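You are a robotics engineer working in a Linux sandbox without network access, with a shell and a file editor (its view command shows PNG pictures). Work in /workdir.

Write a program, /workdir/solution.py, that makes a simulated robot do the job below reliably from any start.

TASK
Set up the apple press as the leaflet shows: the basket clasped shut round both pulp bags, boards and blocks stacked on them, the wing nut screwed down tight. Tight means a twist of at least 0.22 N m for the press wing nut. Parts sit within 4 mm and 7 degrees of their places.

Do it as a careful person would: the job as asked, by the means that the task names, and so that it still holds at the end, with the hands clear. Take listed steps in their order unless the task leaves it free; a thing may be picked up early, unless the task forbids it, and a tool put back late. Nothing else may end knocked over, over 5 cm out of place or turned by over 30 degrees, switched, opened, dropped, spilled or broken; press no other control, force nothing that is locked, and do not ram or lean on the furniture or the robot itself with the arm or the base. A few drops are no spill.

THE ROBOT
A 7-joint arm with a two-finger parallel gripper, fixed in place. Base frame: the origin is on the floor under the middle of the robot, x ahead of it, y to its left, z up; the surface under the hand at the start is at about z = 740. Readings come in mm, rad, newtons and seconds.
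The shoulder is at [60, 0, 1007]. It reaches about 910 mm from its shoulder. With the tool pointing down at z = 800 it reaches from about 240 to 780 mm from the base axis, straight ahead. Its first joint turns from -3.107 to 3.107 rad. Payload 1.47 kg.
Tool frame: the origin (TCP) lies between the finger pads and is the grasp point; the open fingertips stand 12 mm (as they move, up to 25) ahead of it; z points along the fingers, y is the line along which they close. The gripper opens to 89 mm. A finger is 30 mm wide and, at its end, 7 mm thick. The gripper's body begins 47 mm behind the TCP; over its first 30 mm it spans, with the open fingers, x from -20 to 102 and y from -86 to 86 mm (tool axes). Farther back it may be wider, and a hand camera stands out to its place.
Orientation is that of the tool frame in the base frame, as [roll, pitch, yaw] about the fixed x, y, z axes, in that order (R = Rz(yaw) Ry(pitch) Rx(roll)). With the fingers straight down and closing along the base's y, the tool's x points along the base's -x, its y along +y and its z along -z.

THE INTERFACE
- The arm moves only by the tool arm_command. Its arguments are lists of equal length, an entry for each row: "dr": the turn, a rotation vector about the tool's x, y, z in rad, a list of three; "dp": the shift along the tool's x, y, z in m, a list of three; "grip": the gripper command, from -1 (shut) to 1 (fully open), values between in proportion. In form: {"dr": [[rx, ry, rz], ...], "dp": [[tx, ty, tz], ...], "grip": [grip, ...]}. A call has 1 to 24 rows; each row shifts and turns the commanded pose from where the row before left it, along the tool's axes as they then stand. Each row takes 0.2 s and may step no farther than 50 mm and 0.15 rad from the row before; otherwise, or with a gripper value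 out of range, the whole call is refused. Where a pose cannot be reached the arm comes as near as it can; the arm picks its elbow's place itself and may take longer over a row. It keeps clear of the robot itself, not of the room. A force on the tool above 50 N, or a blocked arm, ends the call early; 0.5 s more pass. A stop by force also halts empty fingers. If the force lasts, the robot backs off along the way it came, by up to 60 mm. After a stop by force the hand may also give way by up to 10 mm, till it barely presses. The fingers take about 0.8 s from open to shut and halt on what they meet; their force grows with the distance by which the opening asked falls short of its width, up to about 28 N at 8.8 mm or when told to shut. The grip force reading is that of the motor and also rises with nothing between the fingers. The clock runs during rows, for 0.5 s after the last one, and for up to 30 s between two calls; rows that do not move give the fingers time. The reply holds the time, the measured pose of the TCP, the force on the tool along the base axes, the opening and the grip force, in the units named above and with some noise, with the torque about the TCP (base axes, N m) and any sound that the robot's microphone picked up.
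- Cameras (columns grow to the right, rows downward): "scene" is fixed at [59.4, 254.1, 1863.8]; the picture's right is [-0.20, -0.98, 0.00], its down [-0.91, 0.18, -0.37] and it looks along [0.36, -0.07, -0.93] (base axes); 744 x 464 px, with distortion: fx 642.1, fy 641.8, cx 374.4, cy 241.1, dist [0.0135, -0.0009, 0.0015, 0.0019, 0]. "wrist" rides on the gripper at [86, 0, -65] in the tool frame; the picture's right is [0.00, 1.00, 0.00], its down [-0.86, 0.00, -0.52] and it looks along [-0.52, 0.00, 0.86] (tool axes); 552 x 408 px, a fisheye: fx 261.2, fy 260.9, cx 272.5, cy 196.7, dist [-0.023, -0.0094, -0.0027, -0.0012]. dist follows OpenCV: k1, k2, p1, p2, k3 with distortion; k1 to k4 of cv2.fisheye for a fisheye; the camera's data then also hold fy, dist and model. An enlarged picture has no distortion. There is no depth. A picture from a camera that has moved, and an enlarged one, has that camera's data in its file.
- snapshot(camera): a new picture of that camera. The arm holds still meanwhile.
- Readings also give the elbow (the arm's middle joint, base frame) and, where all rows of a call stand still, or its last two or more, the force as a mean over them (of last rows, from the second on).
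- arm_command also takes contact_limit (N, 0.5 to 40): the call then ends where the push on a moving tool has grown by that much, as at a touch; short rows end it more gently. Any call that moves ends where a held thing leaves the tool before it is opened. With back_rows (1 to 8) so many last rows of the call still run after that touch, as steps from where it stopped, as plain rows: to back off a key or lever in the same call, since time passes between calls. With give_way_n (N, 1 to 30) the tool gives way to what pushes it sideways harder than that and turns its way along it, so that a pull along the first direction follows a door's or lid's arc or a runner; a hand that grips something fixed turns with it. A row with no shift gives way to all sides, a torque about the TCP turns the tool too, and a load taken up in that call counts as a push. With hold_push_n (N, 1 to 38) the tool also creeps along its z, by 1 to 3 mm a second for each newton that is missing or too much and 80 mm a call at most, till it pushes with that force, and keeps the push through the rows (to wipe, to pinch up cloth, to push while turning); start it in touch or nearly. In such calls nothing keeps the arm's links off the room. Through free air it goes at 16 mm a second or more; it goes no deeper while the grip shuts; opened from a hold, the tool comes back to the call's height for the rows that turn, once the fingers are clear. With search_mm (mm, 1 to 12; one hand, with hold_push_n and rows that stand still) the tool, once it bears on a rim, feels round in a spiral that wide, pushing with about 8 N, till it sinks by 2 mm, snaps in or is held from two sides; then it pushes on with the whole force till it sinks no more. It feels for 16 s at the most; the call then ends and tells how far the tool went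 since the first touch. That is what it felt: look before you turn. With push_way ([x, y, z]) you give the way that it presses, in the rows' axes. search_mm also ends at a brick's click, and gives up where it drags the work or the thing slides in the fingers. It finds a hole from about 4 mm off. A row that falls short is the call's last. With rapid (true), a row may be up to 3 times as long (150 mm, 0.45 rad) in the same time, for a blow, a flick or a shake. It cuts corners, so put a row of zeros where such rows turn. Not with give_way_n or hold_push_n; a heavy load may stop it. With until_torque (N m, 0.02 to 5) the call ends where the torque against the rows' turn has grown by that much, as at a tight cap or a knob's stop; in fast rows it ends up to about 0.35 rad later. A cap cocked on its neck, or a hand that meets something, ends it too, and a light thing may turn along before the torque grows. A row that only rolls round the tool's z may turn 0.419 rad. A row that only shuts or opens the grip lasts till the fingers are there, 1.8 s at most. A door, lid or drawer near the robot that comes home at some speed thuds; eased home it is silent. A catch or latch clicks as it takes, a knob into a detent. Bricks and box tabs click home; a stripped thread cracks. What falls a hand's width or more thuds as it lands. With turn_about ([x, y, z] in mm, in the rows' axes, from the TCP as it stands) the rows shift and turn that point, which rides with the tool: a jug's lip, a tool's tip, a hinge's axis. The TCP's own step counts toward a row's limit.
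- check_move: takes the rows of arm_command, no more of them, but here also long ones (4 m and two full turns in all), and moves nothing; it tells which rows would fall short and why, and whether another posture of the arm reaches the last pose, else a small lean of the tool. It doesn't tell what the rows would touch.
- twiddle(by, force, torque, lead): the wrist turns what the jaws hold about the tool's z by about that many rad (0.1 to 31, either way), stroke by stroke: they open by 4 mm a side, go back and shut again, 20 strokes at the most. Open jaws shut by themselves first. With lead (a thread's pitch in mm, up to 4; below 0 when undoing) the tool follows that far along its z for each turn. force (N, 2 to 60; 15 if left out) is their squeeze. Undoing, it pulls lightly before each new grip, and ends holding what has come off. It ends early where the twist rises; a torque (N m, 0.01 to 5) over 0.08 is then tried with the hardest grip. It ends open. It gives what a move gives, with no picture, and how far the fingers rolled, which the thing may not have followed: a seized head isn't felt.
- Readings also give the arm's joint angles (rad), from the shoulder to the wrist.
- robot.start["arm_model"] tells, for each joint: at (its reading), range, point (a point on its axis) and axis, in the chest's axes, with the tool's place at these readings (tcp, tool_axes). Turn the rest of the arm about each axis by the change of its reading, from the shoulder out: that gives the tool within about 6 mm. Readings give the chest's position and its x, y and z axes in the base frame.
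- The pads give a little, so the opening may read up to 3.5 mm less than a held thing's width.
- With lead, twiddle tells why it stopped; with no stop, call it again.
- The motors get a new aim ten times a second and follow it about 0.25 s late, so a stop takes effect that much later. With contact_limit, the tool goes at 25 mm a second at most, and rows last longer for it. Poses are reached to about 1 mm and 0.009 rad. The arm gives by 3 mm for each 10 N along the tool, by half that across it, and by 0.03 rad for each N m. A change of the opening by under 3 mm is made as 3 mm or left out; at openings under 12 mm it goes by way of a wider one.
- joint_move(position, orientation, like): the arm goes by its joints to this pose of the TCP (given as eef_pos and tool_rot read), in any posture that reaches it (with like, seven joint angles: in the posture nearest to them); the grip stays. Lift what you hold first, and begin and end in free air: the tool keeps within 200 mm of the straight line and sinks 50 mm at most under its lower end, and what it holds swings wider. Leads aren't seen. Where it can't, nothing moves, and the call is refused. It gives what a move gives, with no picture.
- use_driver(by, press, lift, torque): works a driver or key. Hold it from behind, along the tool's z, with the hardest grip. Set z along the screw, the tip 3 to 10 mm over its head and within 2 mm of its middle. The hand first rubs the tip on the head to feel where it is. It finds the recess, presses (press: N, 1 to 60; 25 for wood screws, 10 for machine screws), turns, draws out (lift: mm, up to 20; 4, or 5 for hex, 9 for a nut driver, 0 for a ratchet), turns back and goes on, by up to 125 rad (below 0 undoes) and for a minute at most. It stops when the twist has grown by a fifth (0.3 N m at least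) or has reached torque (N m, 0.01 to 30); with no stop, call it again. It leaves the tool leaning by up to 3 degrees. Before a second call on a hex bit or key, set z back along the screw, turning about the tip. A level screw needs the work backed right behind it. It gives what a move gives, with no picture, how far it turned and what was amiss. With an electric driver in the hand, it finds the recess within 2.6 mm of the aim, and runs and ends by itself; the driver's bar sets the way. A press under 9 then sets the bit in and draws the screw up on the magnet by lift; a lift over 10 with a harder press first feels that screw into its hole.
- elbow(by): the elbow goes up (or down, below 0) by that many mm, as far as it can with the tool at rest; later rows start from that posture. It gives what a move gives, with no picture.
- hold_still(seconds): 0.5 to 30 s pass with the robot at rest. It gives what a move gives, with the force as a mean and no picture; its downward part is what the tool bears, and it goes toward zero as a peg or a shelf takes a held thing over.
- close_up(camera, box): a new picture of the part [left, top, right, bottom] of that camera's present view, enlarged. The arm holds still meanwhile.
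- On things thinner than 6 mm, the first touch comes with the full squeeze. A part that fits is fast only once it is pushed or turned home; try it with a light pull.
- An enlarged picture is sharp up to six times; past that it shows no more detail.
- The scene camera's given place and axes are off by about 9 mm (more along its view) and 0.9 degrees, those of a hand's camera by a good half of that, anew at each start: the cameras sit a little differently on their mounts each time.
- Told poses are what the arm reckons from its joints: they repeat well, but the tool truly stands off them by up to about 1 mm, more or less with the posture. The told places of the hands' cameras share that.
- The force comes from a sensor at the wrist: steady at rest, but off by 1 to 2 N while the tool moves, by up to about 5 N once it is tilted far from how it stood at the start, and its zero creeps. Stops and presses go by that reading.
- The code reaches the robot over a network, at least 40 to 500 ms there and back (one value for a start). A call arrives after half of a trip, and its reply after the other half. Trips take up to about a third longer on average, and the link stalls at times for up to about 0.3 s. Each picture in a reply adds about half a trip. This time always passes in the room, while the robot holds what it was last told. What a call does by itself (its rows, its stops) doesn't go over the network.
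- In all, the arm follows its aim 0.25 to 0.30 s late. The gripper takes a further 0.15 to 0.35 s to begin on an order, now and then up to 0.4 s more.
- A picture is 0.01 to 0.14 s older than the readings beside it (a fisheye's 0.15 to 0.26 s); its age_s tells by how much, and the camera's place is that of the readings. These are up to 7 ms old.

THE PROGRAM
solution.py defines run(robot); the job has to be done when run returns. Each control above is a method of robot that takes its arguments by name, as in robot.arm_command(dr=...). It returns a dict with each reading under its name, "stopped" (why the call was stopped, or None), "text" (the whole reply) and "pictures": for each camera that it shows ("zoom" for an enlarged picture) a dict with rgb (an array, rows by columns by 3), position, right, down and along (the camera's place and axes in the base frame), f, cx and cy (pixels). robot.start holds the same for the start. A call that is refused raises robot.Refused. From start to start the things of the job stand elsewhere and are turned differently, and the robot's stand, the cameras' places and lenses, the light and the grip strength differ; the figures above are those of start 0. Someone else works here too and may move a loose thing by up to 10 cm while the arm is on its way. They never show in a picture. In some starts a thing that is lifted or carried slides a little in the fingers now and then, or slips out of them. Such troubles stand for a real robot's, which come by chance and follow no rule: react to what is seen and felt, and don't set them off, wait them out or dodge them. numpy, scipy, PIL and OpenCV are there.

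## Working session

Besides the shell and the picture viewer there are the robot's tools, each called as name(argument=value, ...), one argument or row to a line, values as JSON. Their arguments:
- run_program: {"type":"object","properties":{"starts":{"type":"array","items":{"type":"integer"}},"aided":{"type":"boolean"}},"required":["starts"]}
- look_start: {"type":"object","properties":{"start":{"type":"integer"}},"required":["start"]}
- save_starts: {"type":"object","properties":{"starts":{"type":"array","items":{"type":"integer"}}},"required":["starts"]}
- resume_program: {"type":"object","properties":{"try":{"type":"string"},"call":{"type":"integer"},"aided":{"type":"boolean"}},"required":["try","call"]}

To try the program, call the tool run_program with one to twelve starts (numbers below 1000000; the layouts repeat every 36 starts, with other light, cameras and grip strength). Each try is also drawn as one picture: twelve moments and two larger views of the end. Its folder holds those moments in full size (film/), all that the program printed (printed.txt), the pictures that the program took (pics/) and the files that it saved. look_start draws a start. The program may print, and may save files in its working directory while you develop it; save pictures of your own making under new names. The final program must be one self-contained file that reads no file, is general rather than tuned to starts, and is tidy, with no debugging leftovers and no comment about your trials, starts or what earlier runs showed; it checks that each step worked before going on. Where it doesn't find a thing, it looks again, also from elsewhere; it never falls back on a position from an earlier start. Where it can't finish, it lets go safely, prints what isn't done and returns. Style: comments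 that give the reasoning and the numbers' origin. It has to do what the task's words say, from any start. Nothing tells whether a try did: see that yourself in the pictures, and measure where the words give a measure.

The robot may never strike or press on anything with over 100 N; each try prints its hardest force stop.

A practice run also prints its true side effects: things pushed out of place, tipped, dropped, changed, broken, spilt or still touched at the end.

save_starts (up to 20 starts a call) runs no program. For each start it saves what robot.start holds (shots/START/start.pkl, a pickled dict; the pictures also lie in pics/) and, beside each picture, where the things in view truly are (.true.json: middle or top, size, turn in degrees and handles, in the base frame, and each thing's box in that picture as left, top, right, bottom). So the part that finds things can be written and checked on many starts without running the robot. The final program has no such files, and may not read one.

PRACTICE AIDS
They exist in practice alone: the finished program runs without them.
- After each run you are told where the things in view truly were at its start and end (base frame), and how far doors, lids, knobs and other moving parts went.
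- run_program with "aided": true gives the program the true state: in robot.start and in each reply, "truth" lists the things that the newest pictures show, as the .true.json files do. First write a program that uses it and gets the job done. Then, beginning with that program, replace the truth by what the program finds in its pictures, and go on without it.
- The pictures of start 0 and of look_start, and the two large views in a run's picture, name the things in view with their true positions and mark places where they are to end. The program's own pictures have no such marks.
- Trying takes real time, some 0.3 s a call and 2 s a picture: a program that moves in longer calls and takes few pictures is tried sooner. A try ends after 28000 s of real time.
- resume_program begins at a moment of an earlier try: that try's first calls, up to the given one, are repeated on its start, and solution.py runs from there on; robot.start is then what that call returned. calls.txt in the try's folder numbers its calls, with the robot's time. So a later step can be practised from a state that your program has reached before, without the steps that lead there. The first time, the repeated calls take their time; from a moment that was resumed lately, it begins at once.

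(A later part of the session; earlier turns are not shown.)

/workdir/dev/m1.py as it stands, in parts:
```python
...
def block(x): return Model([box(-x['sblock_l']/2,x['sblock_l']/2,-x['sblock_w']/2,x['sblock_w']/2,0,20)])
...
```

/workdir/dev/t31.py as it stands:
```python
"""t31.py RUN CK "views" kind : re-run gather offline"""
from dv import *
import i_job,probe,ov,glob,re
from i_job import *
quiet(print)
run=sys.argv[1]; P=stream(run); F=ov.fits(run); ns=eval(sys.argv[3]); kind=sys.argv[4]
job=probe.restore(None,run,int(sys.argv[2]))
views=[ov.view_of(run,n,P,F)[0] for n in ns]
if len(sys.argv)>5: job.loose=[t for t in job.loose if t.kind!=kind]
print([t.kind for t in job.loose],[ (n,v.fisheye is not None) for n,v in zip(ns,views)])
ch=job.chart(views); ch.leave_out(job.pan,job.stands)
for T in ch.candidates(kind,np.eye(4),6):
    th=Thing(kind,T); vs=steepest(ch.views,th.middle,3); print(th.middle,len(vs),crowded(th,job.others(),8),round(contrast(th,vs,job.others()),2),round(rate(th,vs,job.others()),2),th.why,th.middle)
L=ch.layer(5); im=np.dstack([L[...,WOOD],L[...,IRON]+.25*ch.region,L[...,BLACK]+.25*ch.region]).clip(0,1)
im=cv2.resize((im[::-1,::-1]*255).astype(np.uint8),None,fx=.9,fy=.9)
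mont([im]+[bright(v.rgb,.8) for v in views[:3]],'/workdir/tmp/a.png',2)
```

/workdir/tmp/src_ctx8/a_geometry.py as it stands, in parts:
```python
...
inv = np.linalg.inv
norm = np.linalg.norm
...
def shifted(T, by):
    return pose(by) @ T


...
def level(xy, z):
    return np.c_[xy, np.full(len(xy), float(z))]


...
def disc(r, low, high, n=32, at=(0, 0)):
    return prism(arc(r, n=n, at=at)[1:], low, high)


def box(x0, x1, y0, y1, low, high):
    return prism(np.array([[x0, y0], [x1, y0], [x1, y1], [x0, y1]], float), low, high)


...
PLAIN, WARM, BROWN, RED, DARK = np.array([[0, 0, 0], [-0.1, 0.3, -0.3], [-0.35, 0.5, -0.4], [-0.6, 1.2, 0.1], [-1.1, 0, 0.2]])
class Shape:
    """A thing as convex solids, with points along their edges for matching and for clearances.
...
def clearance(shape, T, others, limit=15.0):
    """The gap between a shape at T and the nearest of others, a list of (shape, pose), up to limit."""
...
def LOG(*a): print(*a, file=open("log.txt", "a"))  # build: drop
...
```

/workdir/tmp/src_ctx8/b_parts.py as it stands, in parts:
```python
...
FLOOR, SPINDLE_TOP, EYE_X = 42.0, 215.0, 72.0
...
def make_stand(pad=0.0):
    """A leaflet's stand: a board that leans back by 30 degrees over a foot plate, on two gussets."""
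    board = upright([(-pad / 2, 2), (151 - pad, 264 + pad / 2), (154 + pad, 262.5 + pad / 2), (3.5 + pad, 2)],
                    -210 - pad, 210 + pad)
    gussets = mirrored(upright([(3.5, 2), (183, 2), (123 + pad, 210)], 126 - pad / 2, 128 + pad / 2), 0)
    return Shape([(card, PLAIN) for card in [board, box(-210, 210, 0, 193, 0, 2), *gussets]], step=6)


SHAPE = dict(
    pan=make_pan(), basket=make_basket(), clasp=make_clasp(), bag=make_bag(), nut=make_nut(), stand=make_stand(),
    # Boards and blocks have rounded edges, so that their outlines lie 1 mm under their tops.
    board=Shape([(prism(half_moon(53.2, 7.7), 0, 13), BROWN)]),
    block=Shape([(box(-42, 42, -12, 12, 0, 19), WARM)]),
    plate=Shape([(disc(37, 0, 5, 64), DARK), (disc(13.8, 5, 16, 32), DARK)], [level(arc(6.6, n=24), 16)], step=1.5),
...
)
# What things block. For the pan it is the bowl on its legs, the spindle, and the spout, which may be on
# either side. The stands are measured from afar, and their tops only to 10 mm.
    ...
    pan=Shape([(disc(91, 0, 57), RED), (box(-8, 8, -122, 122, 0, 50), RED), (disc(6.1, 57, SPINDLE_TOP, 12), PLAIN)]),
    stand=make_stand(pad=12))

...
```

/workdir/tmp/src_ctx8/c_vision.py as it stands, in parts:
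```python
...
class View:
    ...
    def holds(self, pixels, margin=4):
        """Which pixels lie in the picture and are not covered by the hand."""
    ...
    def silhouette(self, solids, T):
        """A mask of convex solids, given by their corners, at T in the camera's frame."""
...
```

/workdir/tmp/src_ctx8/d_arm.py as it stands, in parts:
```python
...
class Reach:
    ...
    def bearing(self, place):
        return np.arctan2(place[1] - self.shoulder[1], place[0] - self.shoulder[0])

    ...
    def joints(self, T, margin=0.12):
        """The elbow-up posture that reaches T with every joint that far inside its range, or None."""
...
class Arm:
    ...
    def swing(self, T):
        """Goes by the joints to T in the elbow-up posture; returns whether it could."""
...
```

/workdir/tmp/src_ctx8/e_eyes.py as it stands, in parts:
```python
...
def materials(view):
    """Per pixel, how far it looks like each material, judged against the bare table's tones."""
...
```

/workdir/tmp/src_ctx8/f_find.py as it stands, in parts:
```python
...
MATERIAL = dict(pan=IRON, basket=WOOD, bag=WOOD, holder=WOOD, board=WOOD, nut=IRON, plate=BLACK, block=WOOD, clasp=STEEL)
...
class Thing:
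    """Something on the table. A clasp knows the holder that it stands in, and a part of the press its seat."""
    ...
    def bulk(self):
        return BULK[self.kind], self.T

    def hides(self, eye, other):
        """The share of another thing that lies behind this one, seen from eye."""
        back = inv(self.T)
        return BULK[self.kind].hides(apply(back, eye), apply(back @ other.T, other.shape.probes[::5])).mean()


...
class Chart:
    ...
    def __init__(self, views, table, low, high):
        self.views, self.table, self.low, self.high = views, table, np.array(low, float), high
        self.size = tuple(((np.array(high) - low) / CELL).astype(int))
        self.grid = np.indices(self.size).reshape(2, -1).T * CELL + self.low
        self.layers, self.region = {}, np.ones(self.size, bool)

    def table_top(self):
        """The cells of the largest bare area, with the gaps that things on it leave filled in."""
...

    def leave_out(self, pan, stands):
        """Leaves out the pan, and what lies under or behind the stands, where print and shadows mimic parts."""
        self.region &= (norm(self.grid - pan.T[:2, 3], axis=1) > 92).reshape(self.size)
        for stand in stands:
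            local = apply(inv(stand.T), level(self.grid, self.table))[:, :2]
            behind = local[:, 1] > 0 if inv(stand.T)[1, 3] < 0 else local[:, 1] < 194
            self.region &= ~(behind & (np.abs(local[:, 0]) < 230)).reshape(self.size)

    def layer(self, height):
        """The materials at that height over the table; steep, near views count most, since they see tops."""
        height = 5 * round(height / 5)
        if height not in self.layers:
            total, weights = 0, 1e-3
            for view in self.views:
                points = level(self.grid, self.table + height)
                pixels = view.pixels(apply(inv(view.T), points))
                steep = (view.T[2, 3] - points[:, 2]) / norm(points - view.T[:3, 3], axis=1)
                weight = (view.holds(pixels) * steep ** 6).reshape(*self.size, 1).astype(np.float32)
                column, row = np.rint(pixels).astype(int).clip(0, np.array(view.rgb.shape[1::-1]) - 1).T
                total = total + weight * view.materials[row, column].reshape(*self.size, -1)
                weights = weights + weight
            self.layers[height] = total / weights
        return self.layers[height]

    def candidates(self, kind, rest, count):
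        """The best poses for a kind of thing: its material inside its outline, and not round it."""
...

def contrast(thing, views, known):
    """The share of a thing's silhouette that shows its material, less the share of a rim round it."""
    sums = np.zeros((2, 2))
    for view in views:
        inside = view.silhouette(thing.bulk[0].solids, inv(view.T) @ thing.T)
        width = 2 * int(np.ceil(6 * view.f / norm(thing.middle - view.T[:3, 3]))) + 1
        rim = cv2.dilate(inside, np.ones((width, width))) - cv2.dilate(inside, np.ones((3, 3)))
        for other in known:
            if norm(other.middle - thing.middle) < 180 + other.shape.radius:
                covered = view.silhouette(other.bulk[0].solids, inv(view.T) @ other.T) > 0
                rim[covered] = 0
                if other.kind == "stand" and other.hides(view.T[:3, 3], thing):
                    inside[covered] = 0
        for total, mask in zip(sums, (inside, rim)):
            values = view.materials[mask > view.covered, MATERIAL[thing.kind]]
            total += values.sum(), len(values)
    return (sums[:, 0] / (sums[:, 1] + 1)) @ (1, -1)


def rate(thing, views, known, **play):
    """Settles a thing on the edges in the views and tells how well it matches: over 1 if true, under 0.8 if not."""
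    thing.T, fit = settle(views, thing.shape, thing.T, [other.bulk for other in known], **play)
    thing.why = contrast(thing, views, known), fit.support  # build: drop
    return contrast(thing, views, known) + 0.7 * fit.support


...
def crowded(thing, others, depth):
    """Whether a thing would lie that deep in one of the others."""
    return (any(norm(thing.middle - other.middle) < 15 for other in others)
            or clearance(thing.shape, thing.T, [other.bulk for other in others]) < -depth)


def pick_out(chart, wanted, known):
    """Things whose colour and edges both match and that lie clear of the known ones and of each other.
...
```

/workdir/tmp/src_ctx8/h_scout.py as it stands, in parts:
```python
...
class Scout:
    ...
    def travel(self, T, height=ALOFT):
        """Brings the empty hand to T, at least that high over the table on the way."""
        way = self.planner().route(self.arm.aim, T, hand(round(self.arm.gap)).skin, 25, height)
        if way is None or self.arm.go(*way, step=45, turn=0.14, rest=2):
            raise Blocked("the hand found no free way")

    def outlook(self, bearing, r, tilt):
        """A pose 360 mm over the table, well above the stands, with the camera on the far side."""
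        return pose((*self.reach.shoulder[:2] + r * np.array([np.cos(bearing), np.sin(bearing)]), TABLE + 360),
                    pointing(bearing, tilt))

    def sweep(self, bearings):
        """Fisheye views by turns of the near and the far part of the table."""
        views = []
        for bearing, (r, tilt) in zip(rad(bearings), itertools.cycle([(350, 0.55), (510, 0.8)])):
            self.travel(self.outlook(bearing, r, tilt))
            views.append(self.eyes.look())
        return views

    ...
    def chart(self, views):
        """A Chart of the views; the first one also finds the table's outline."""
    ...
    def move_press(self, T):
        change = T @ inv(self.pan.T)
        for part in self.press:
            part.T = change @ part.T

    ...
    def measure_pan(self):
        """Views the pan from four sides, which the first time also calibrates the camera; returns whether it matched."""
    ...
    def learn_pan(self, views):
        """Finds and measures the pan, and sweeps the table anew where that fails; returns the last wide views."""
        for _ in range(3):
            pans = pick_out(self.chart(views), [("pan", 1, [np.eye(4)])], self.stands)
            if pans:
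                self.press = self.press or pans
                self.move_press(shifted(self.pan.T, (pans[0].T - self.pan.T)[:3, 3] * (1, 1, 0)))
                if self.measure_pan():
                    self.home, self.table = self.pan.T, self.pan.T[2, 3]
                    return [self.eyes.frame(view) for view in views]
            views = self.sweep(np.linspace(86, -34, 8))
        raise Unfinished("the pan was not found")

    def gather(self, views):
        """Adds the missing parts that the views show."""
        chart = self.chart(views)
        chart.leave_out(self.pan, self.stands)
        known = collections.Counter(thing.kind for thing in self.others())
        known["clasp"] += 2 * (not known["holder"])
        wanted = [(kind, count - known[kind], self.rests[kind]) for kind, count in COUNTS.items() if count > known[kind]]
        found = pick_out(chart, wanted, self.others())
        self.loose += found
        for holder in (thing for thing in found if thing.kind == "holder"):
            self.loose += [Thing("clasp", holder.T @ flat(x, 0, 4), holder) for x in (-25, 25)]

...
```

```bash
cd /workdir
python - <<'EOF'
def edit(p,*pairs):
    s=open(p).read()
    for a,b in pairs:
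        if isinstance(a,tuple): a=s[s.index(a[0]):s.index(a[1])]
        assert s.count(a)==1,(p,a,s.count(a)); s=s.replace(a,b)
    open(p,'w').write(s)
open('dev/ed.py','w').write('''def edit(p,*pairs):
    p='/workdir/src/'+p; s=open(p).read()
    for a,b in pairs:
        if isinstance(a,tuple): i=s.index(a[0]); a=s[i:s.index(a[1],i)]
        assert s.count(a)==1,(p,a,s.count(a)); s=s.replace(a,b)
    open(p,'w').write(s)
''')
edit('src/b_parts.py',
(('# What things block. For the pan','    stand=make_stand(pad=12))'),'''# What things block. For the pan it is the bowl, the spout, which may be on either side, and the spindle;
# flat parts fit under it, between its legs. The stands are measured from afar, and their tops only to 10 mm.
BULK = SHAPE | dict(
    pan=Shape([(disc(91, 36, 57), RED), (box(-8, 8, -122, 122, 24, 50), RED), (disc(6.1, 57, SPINDLE_TOP, 12), PLAIN)]),
'''))
edit('src/f_find.py',
('''        self.layers, self.region = {}, np.ones(self.size, bool)
''','''        self.layers, self.region = {}, np.ones(self.size, bool)
        self.clear = [np.ones(view.rgb.shape[:2], bool) for view in views]
'''),
(('    def leave_out(self, pan, stands):','        for stand in stands:'),'''    def leave_out(self, press, stands):
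        """Leaves out what the press hides, and what lies under or behind the stands, where print mimics parts."""
        self.region &= (norm(self.grid - press[0].T[:2, 3], axis=1) > 75).reshape(self.size)
        for (view, clear), part in itertools.product(zip(self.views, self.clear), press):
            clear &= view.silhouette(part.bulk[0].solids, inv(view.T) @ part.T) == 0
'''),
('''            for view in self.views:
                points = level(self.grid, self.table + height)
''','''            for view, clear in zip(self.views, self.clear):
                points = level(self.grid, self.table + height)
'''),
('''                weight = (view.holds(pixels) * steep ** 6).reshape(*self.size, 1).astype(np.float32)
                column, row = np.rint(pixels).astype(int).clip(0, np.array(view.rgb.shape[1::-1]) - 1).T
''','''                column, row = np.rint(pixels).astype(int).clip(0, np.array(view.rgb.shape[1::-1]) - 1).T
                weight = (view.holds(pixels) * clear[row, column] * steep ** 6).reshape(*self.size, 1).astype(np.float32)
'''),
(('def contrast(thing, views, known):','def rate('),'''def contrast(thing, views, known):
    """The share of a thing's unhidden silhouette that shows its material, less the share of a rim round it."""
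    sums, whole = np.zeros((2, 2)), 1
    for view in views:
        inside = view.silhouette(thing.bulk[0].solids, inv(view.T) @ thing.T)
        whole = max(whole, (inside > view.covered).sum())
        width = 2 * int(np.ceil(6 * view.f / norm(thing.middle - view.T[:3, 3]))) + 1
        rim = cv2.dilate(inside, np.ones((width, width))) - cv2.dilate(inside, np.ones((3, 3)))
        for other in known:
            apart = norm(other.middle - thing.middle) - other.shape.radius
            in_front = apart < 350 and other.hides(view.T[:3, 3], thing)
            if in_front or apart < 180:
                covered = view.silhouette(other.bulk[0].solids, inv(view.T) @ other.T) > 0
                rim[covered] = 0
                if in_front:
                    inside[covered] = 0
        for total, mask in zip(sums, (inside, rim)):
            values = view.materials[mask > view.covered, MATERIAL[thing.kind]]
            total += values.sum(), len(values)
    # A small remnant proves nothing, so it counts as if half a silhouette had been looked at.
    return sums[0, 0] / max(sums[0, 1], whole / 2) - sums[1, 0] / (sums[1, 1] + 1)


'''),
('''            or clearance(thing.shape, thing.T, [other.bulk for other in others]) < -depth)''',
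'''            or clearance(thing.shape, thing.T, [(other.shape, other.T) for other in others]) < -depth)'''))
edit('src/h_scout.py',
('''        chart.leave_out(self.pan, self.stands)''','''        chart.leave_out(self.press, self.stands)'''),
(('            pans = pick_out(self.chart(views)','                if self.measure_pan():'),'''            chart = self.chart(views)
            places = [pan.T for pan in pick_out(chart, [("pan", 1, [np.eye(4)])], self.stands)]
            # A filled pan shows too little of its red to be picked out, but still more than anything else.
            for T in places or chart.candidates("pan", np.eye(4), 1):
                self.press = self.press or [Thing("pan", T)]
                self.move_press(shifted(self.pan.T, (T - self.pan.T)[:3, 3] * (1, 1, 0)))
'''),
('''    def sweep(self, bearings):''','''    def unwind(self):
        """Puts the arm back into the posture that all plans assume. In rows it lets its shoulder wind round."""
        if abs(self.arm.joints[2]) > 1:
            T = self.outlook(np.clip(self.reach.bearing(self.arm.T[:3, 3]), 0, 0.8), 470, 0.3)
            with contextlib.suppress(Blocked):
                self.travel(T)
            if self.arm.T[2, 3] > self.table + 330:
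                self.arm.swing(T)
            LOG("unwound", self.arm.joints)  # build: drop

    def sweep(self, bearings):'''))
EOF
sed -i 's/ch.leave_out(job.pan,/ch.leave_out(job.press,/' dev/t31.py dev/t25.py; grep -ln "leave_out" dev/*.py; grep -n "def silhouette" -A16 src/c_vision.py; grep -n "checkpoint\|found pan\|^pan" runs/037_start23/log.txt | head -8; cat dev/dv.py | head -50
```

```text
dev/t25.py
dev/t31.py
dev/t5.py
44:    def silhouette(self, solids, T):
45-        """A mask of convex solids, given by their corners, at T in the camera's frame."""
46-        mask = np.zeros(self.rgb.shape[:2], np.uint8)
47-        shares = np.linspace(0, 1, 12)[:, None, None, None]
48-        for corners in solids:
49-            if len(corners) <= 24:
50-                # Long edges bend in the fisheye or pass behind the camera, so points along them count too.
51-                corners = (shares * corners[:, None] + (1 - shares) * corners).reshape(-1, 3)
52-            points = apply(T, corners)
53-            pixels = self.pixels(points[points[:, 2] > 2]).clip(-4000, 4000)
54-            if len(pixels):
55-                cv2.fillConvexPoly(mask, cv2.convexHull(np.round(pixels).astype(np.int32)), 1)
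56-        return mask
57-
58-
59-class Edges:
60-    """A shape's visible edge points in one view, and the picture's edge strength across each of them.
16:  found pan [548.9 -14.8 866.4] 1 lean 0 [74.2 35.1] 0.99
22:pan [-0.9 -7.2 -3.1] [-1.8  0.5  1.6] f -0.25 [549.3 -15.4 740. ] 0.6 0.06
32:  found pan [458.3 -12.6 866.4] 92 lean 0 [75.7 46.3] 1.08
37:pan [-1.1 -6.3 -3.1] [-0.3  0.9  2. ] f -0.53 [458.7 -14.1 740. ] 0.6 0.55
44:pan [-1.1 -6.2 -3.3] [-0.2  0.9  2. ] f -0.40 [458.7 -14.1 739.5] 0.6 0.55
45:pan [-1.1 -6.3 -3.5] [-0.3  0.9  1.8] f -0.33 [458.7 -14.1 739.5] -88.0 0.65
62:checkpoint 65
97:checkpoint 88
import sys; sys.path[:0]=['/workdir/src','/workdir/dev','/workdir']
import pickle, numpy as np, cv2, time
np.set_printoptions(suppress=True,linewidth=200,precision=2)
from f_find import *
from mont import mont
def load(run):
    out=[]
    for p in pickle.load(open(f'/workdir/runs/{run}/pics.pkl','rb')):
        v=View(p); v.pic=p; v.tag=p['tag']; out.append(v)
    return out
def bright(rgb,g=.65): return np.clip((rgb/255.)**g*280,0,255).astype(np.uint8)
def draw(view,shape,T,screens=(),up=1,img=None,col=None):
    if img is None: img=cv2.resize(bright(view.rgb),None,fx=up,fy=up,interpolation=cv2.INTER_CUBIC)
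    e=Edges(view,shape,T,screens,1.5)
    if len(e.points):
        ok=(e.strength*np.exp(-0.5*(e.offset/np.maximum(.5*e.scale,1)[:,None])**2)).max(1)>.3
        for (u,v),o in zip((e.pixels+.5)*up-.5,ok):
            cv2.circle(img,(int(round(u*4)),int(round(v*4))),3,col or ((0,255,0) if o else (0,120,255)),-1,cv2.LINE_AA,2)
    return img
def shapefit(terms,build,par,free,widths=(1.5,1,.7,.5,.4)):
    """terms: (view, shapename, posefn(par), extra) ; build(name,par,extra)->Shape ; free: names. shape params start with 's'"""
    from scipy.spatial import cKDTree
    par=dict(par)
    for width in widths:
        cache={}; Js=[];rs=[];ws=[]
        for v,name,pf,extra in terms:
            key=(name,extra)
            if key not in cache:
                m=build(name,par,extra); D={}
                for k in free:
                    if k.startswith('s'+name+'_'):
                        m2=build(name,{**par,k:par[k]+.01},extra)
                        F=lambda m:np.c_[m.points,10*np.abs(m.along),10*m.owner]
                        j=cKDTree(F(m2)).query(F(m))[1]; d=m2.points[j]-m.points; d-=(d*m2.along[j]).sum(1)[:,None]*m2.along[j]; d[norm(d,axis=1)>.06]=0; D[k]=d
                cache[key]=m,D,cKDTree(m.points)
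            m,D,tree=cache[key]; T=pf(par); e=Edges(v,m,T,(),3*width)
            if not len(e.points): continue
            i=tree.query(e.points)[1]; off,q=e.nearest(width); J=np.zeros((len(off),len(free)))
            for c,k in enumerate(free):
                if k in D: J[:,c]=((v.pixels(apply(T,e.points+D[k][i]))-e.pixels)*e.across).sum(1)*100
                elif k[0]!='s':
                    T2=pf({**par,k:par[k]+.01})
                    if not np.array_equal(T2,T): J[:,c]=e.shifts(T2)*100
            Js.append(J/e.scale[:,None]); rs.append(off/e.scale); ws.append(e.weight*q)
        J,r,w=map(np.concatenate,(Js,rs,ws)); d=np.zeros(len(free))
        for it in range(6):
            rr=r-J@d; W=w/(1+(rr/width)**2)**2; d=np.linalg.solve(J.T@(J*W[:,None])+.5*np.eye(len(d)),J.T@(W*r))
        for c,k in enumerate(free): par[k]+=d[c]
    print('median miss',np.median(np.abs(rr[w>.3])).round(3))
    return par
```

```bash
cd /workdir && wc -l src/*.py && cat dev/resume.txt
```

```text
   208 src/a_geometry.py
   126 src/b_parts.py
   217 src/c_vision.py
   146 src/d_arm.py
   152 src/e_eyes.py
   243 src/f_find.py
   264 src/g_plan.py
   266 src/h_scout.py
   538 src/i_job.py
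  2160 total
```

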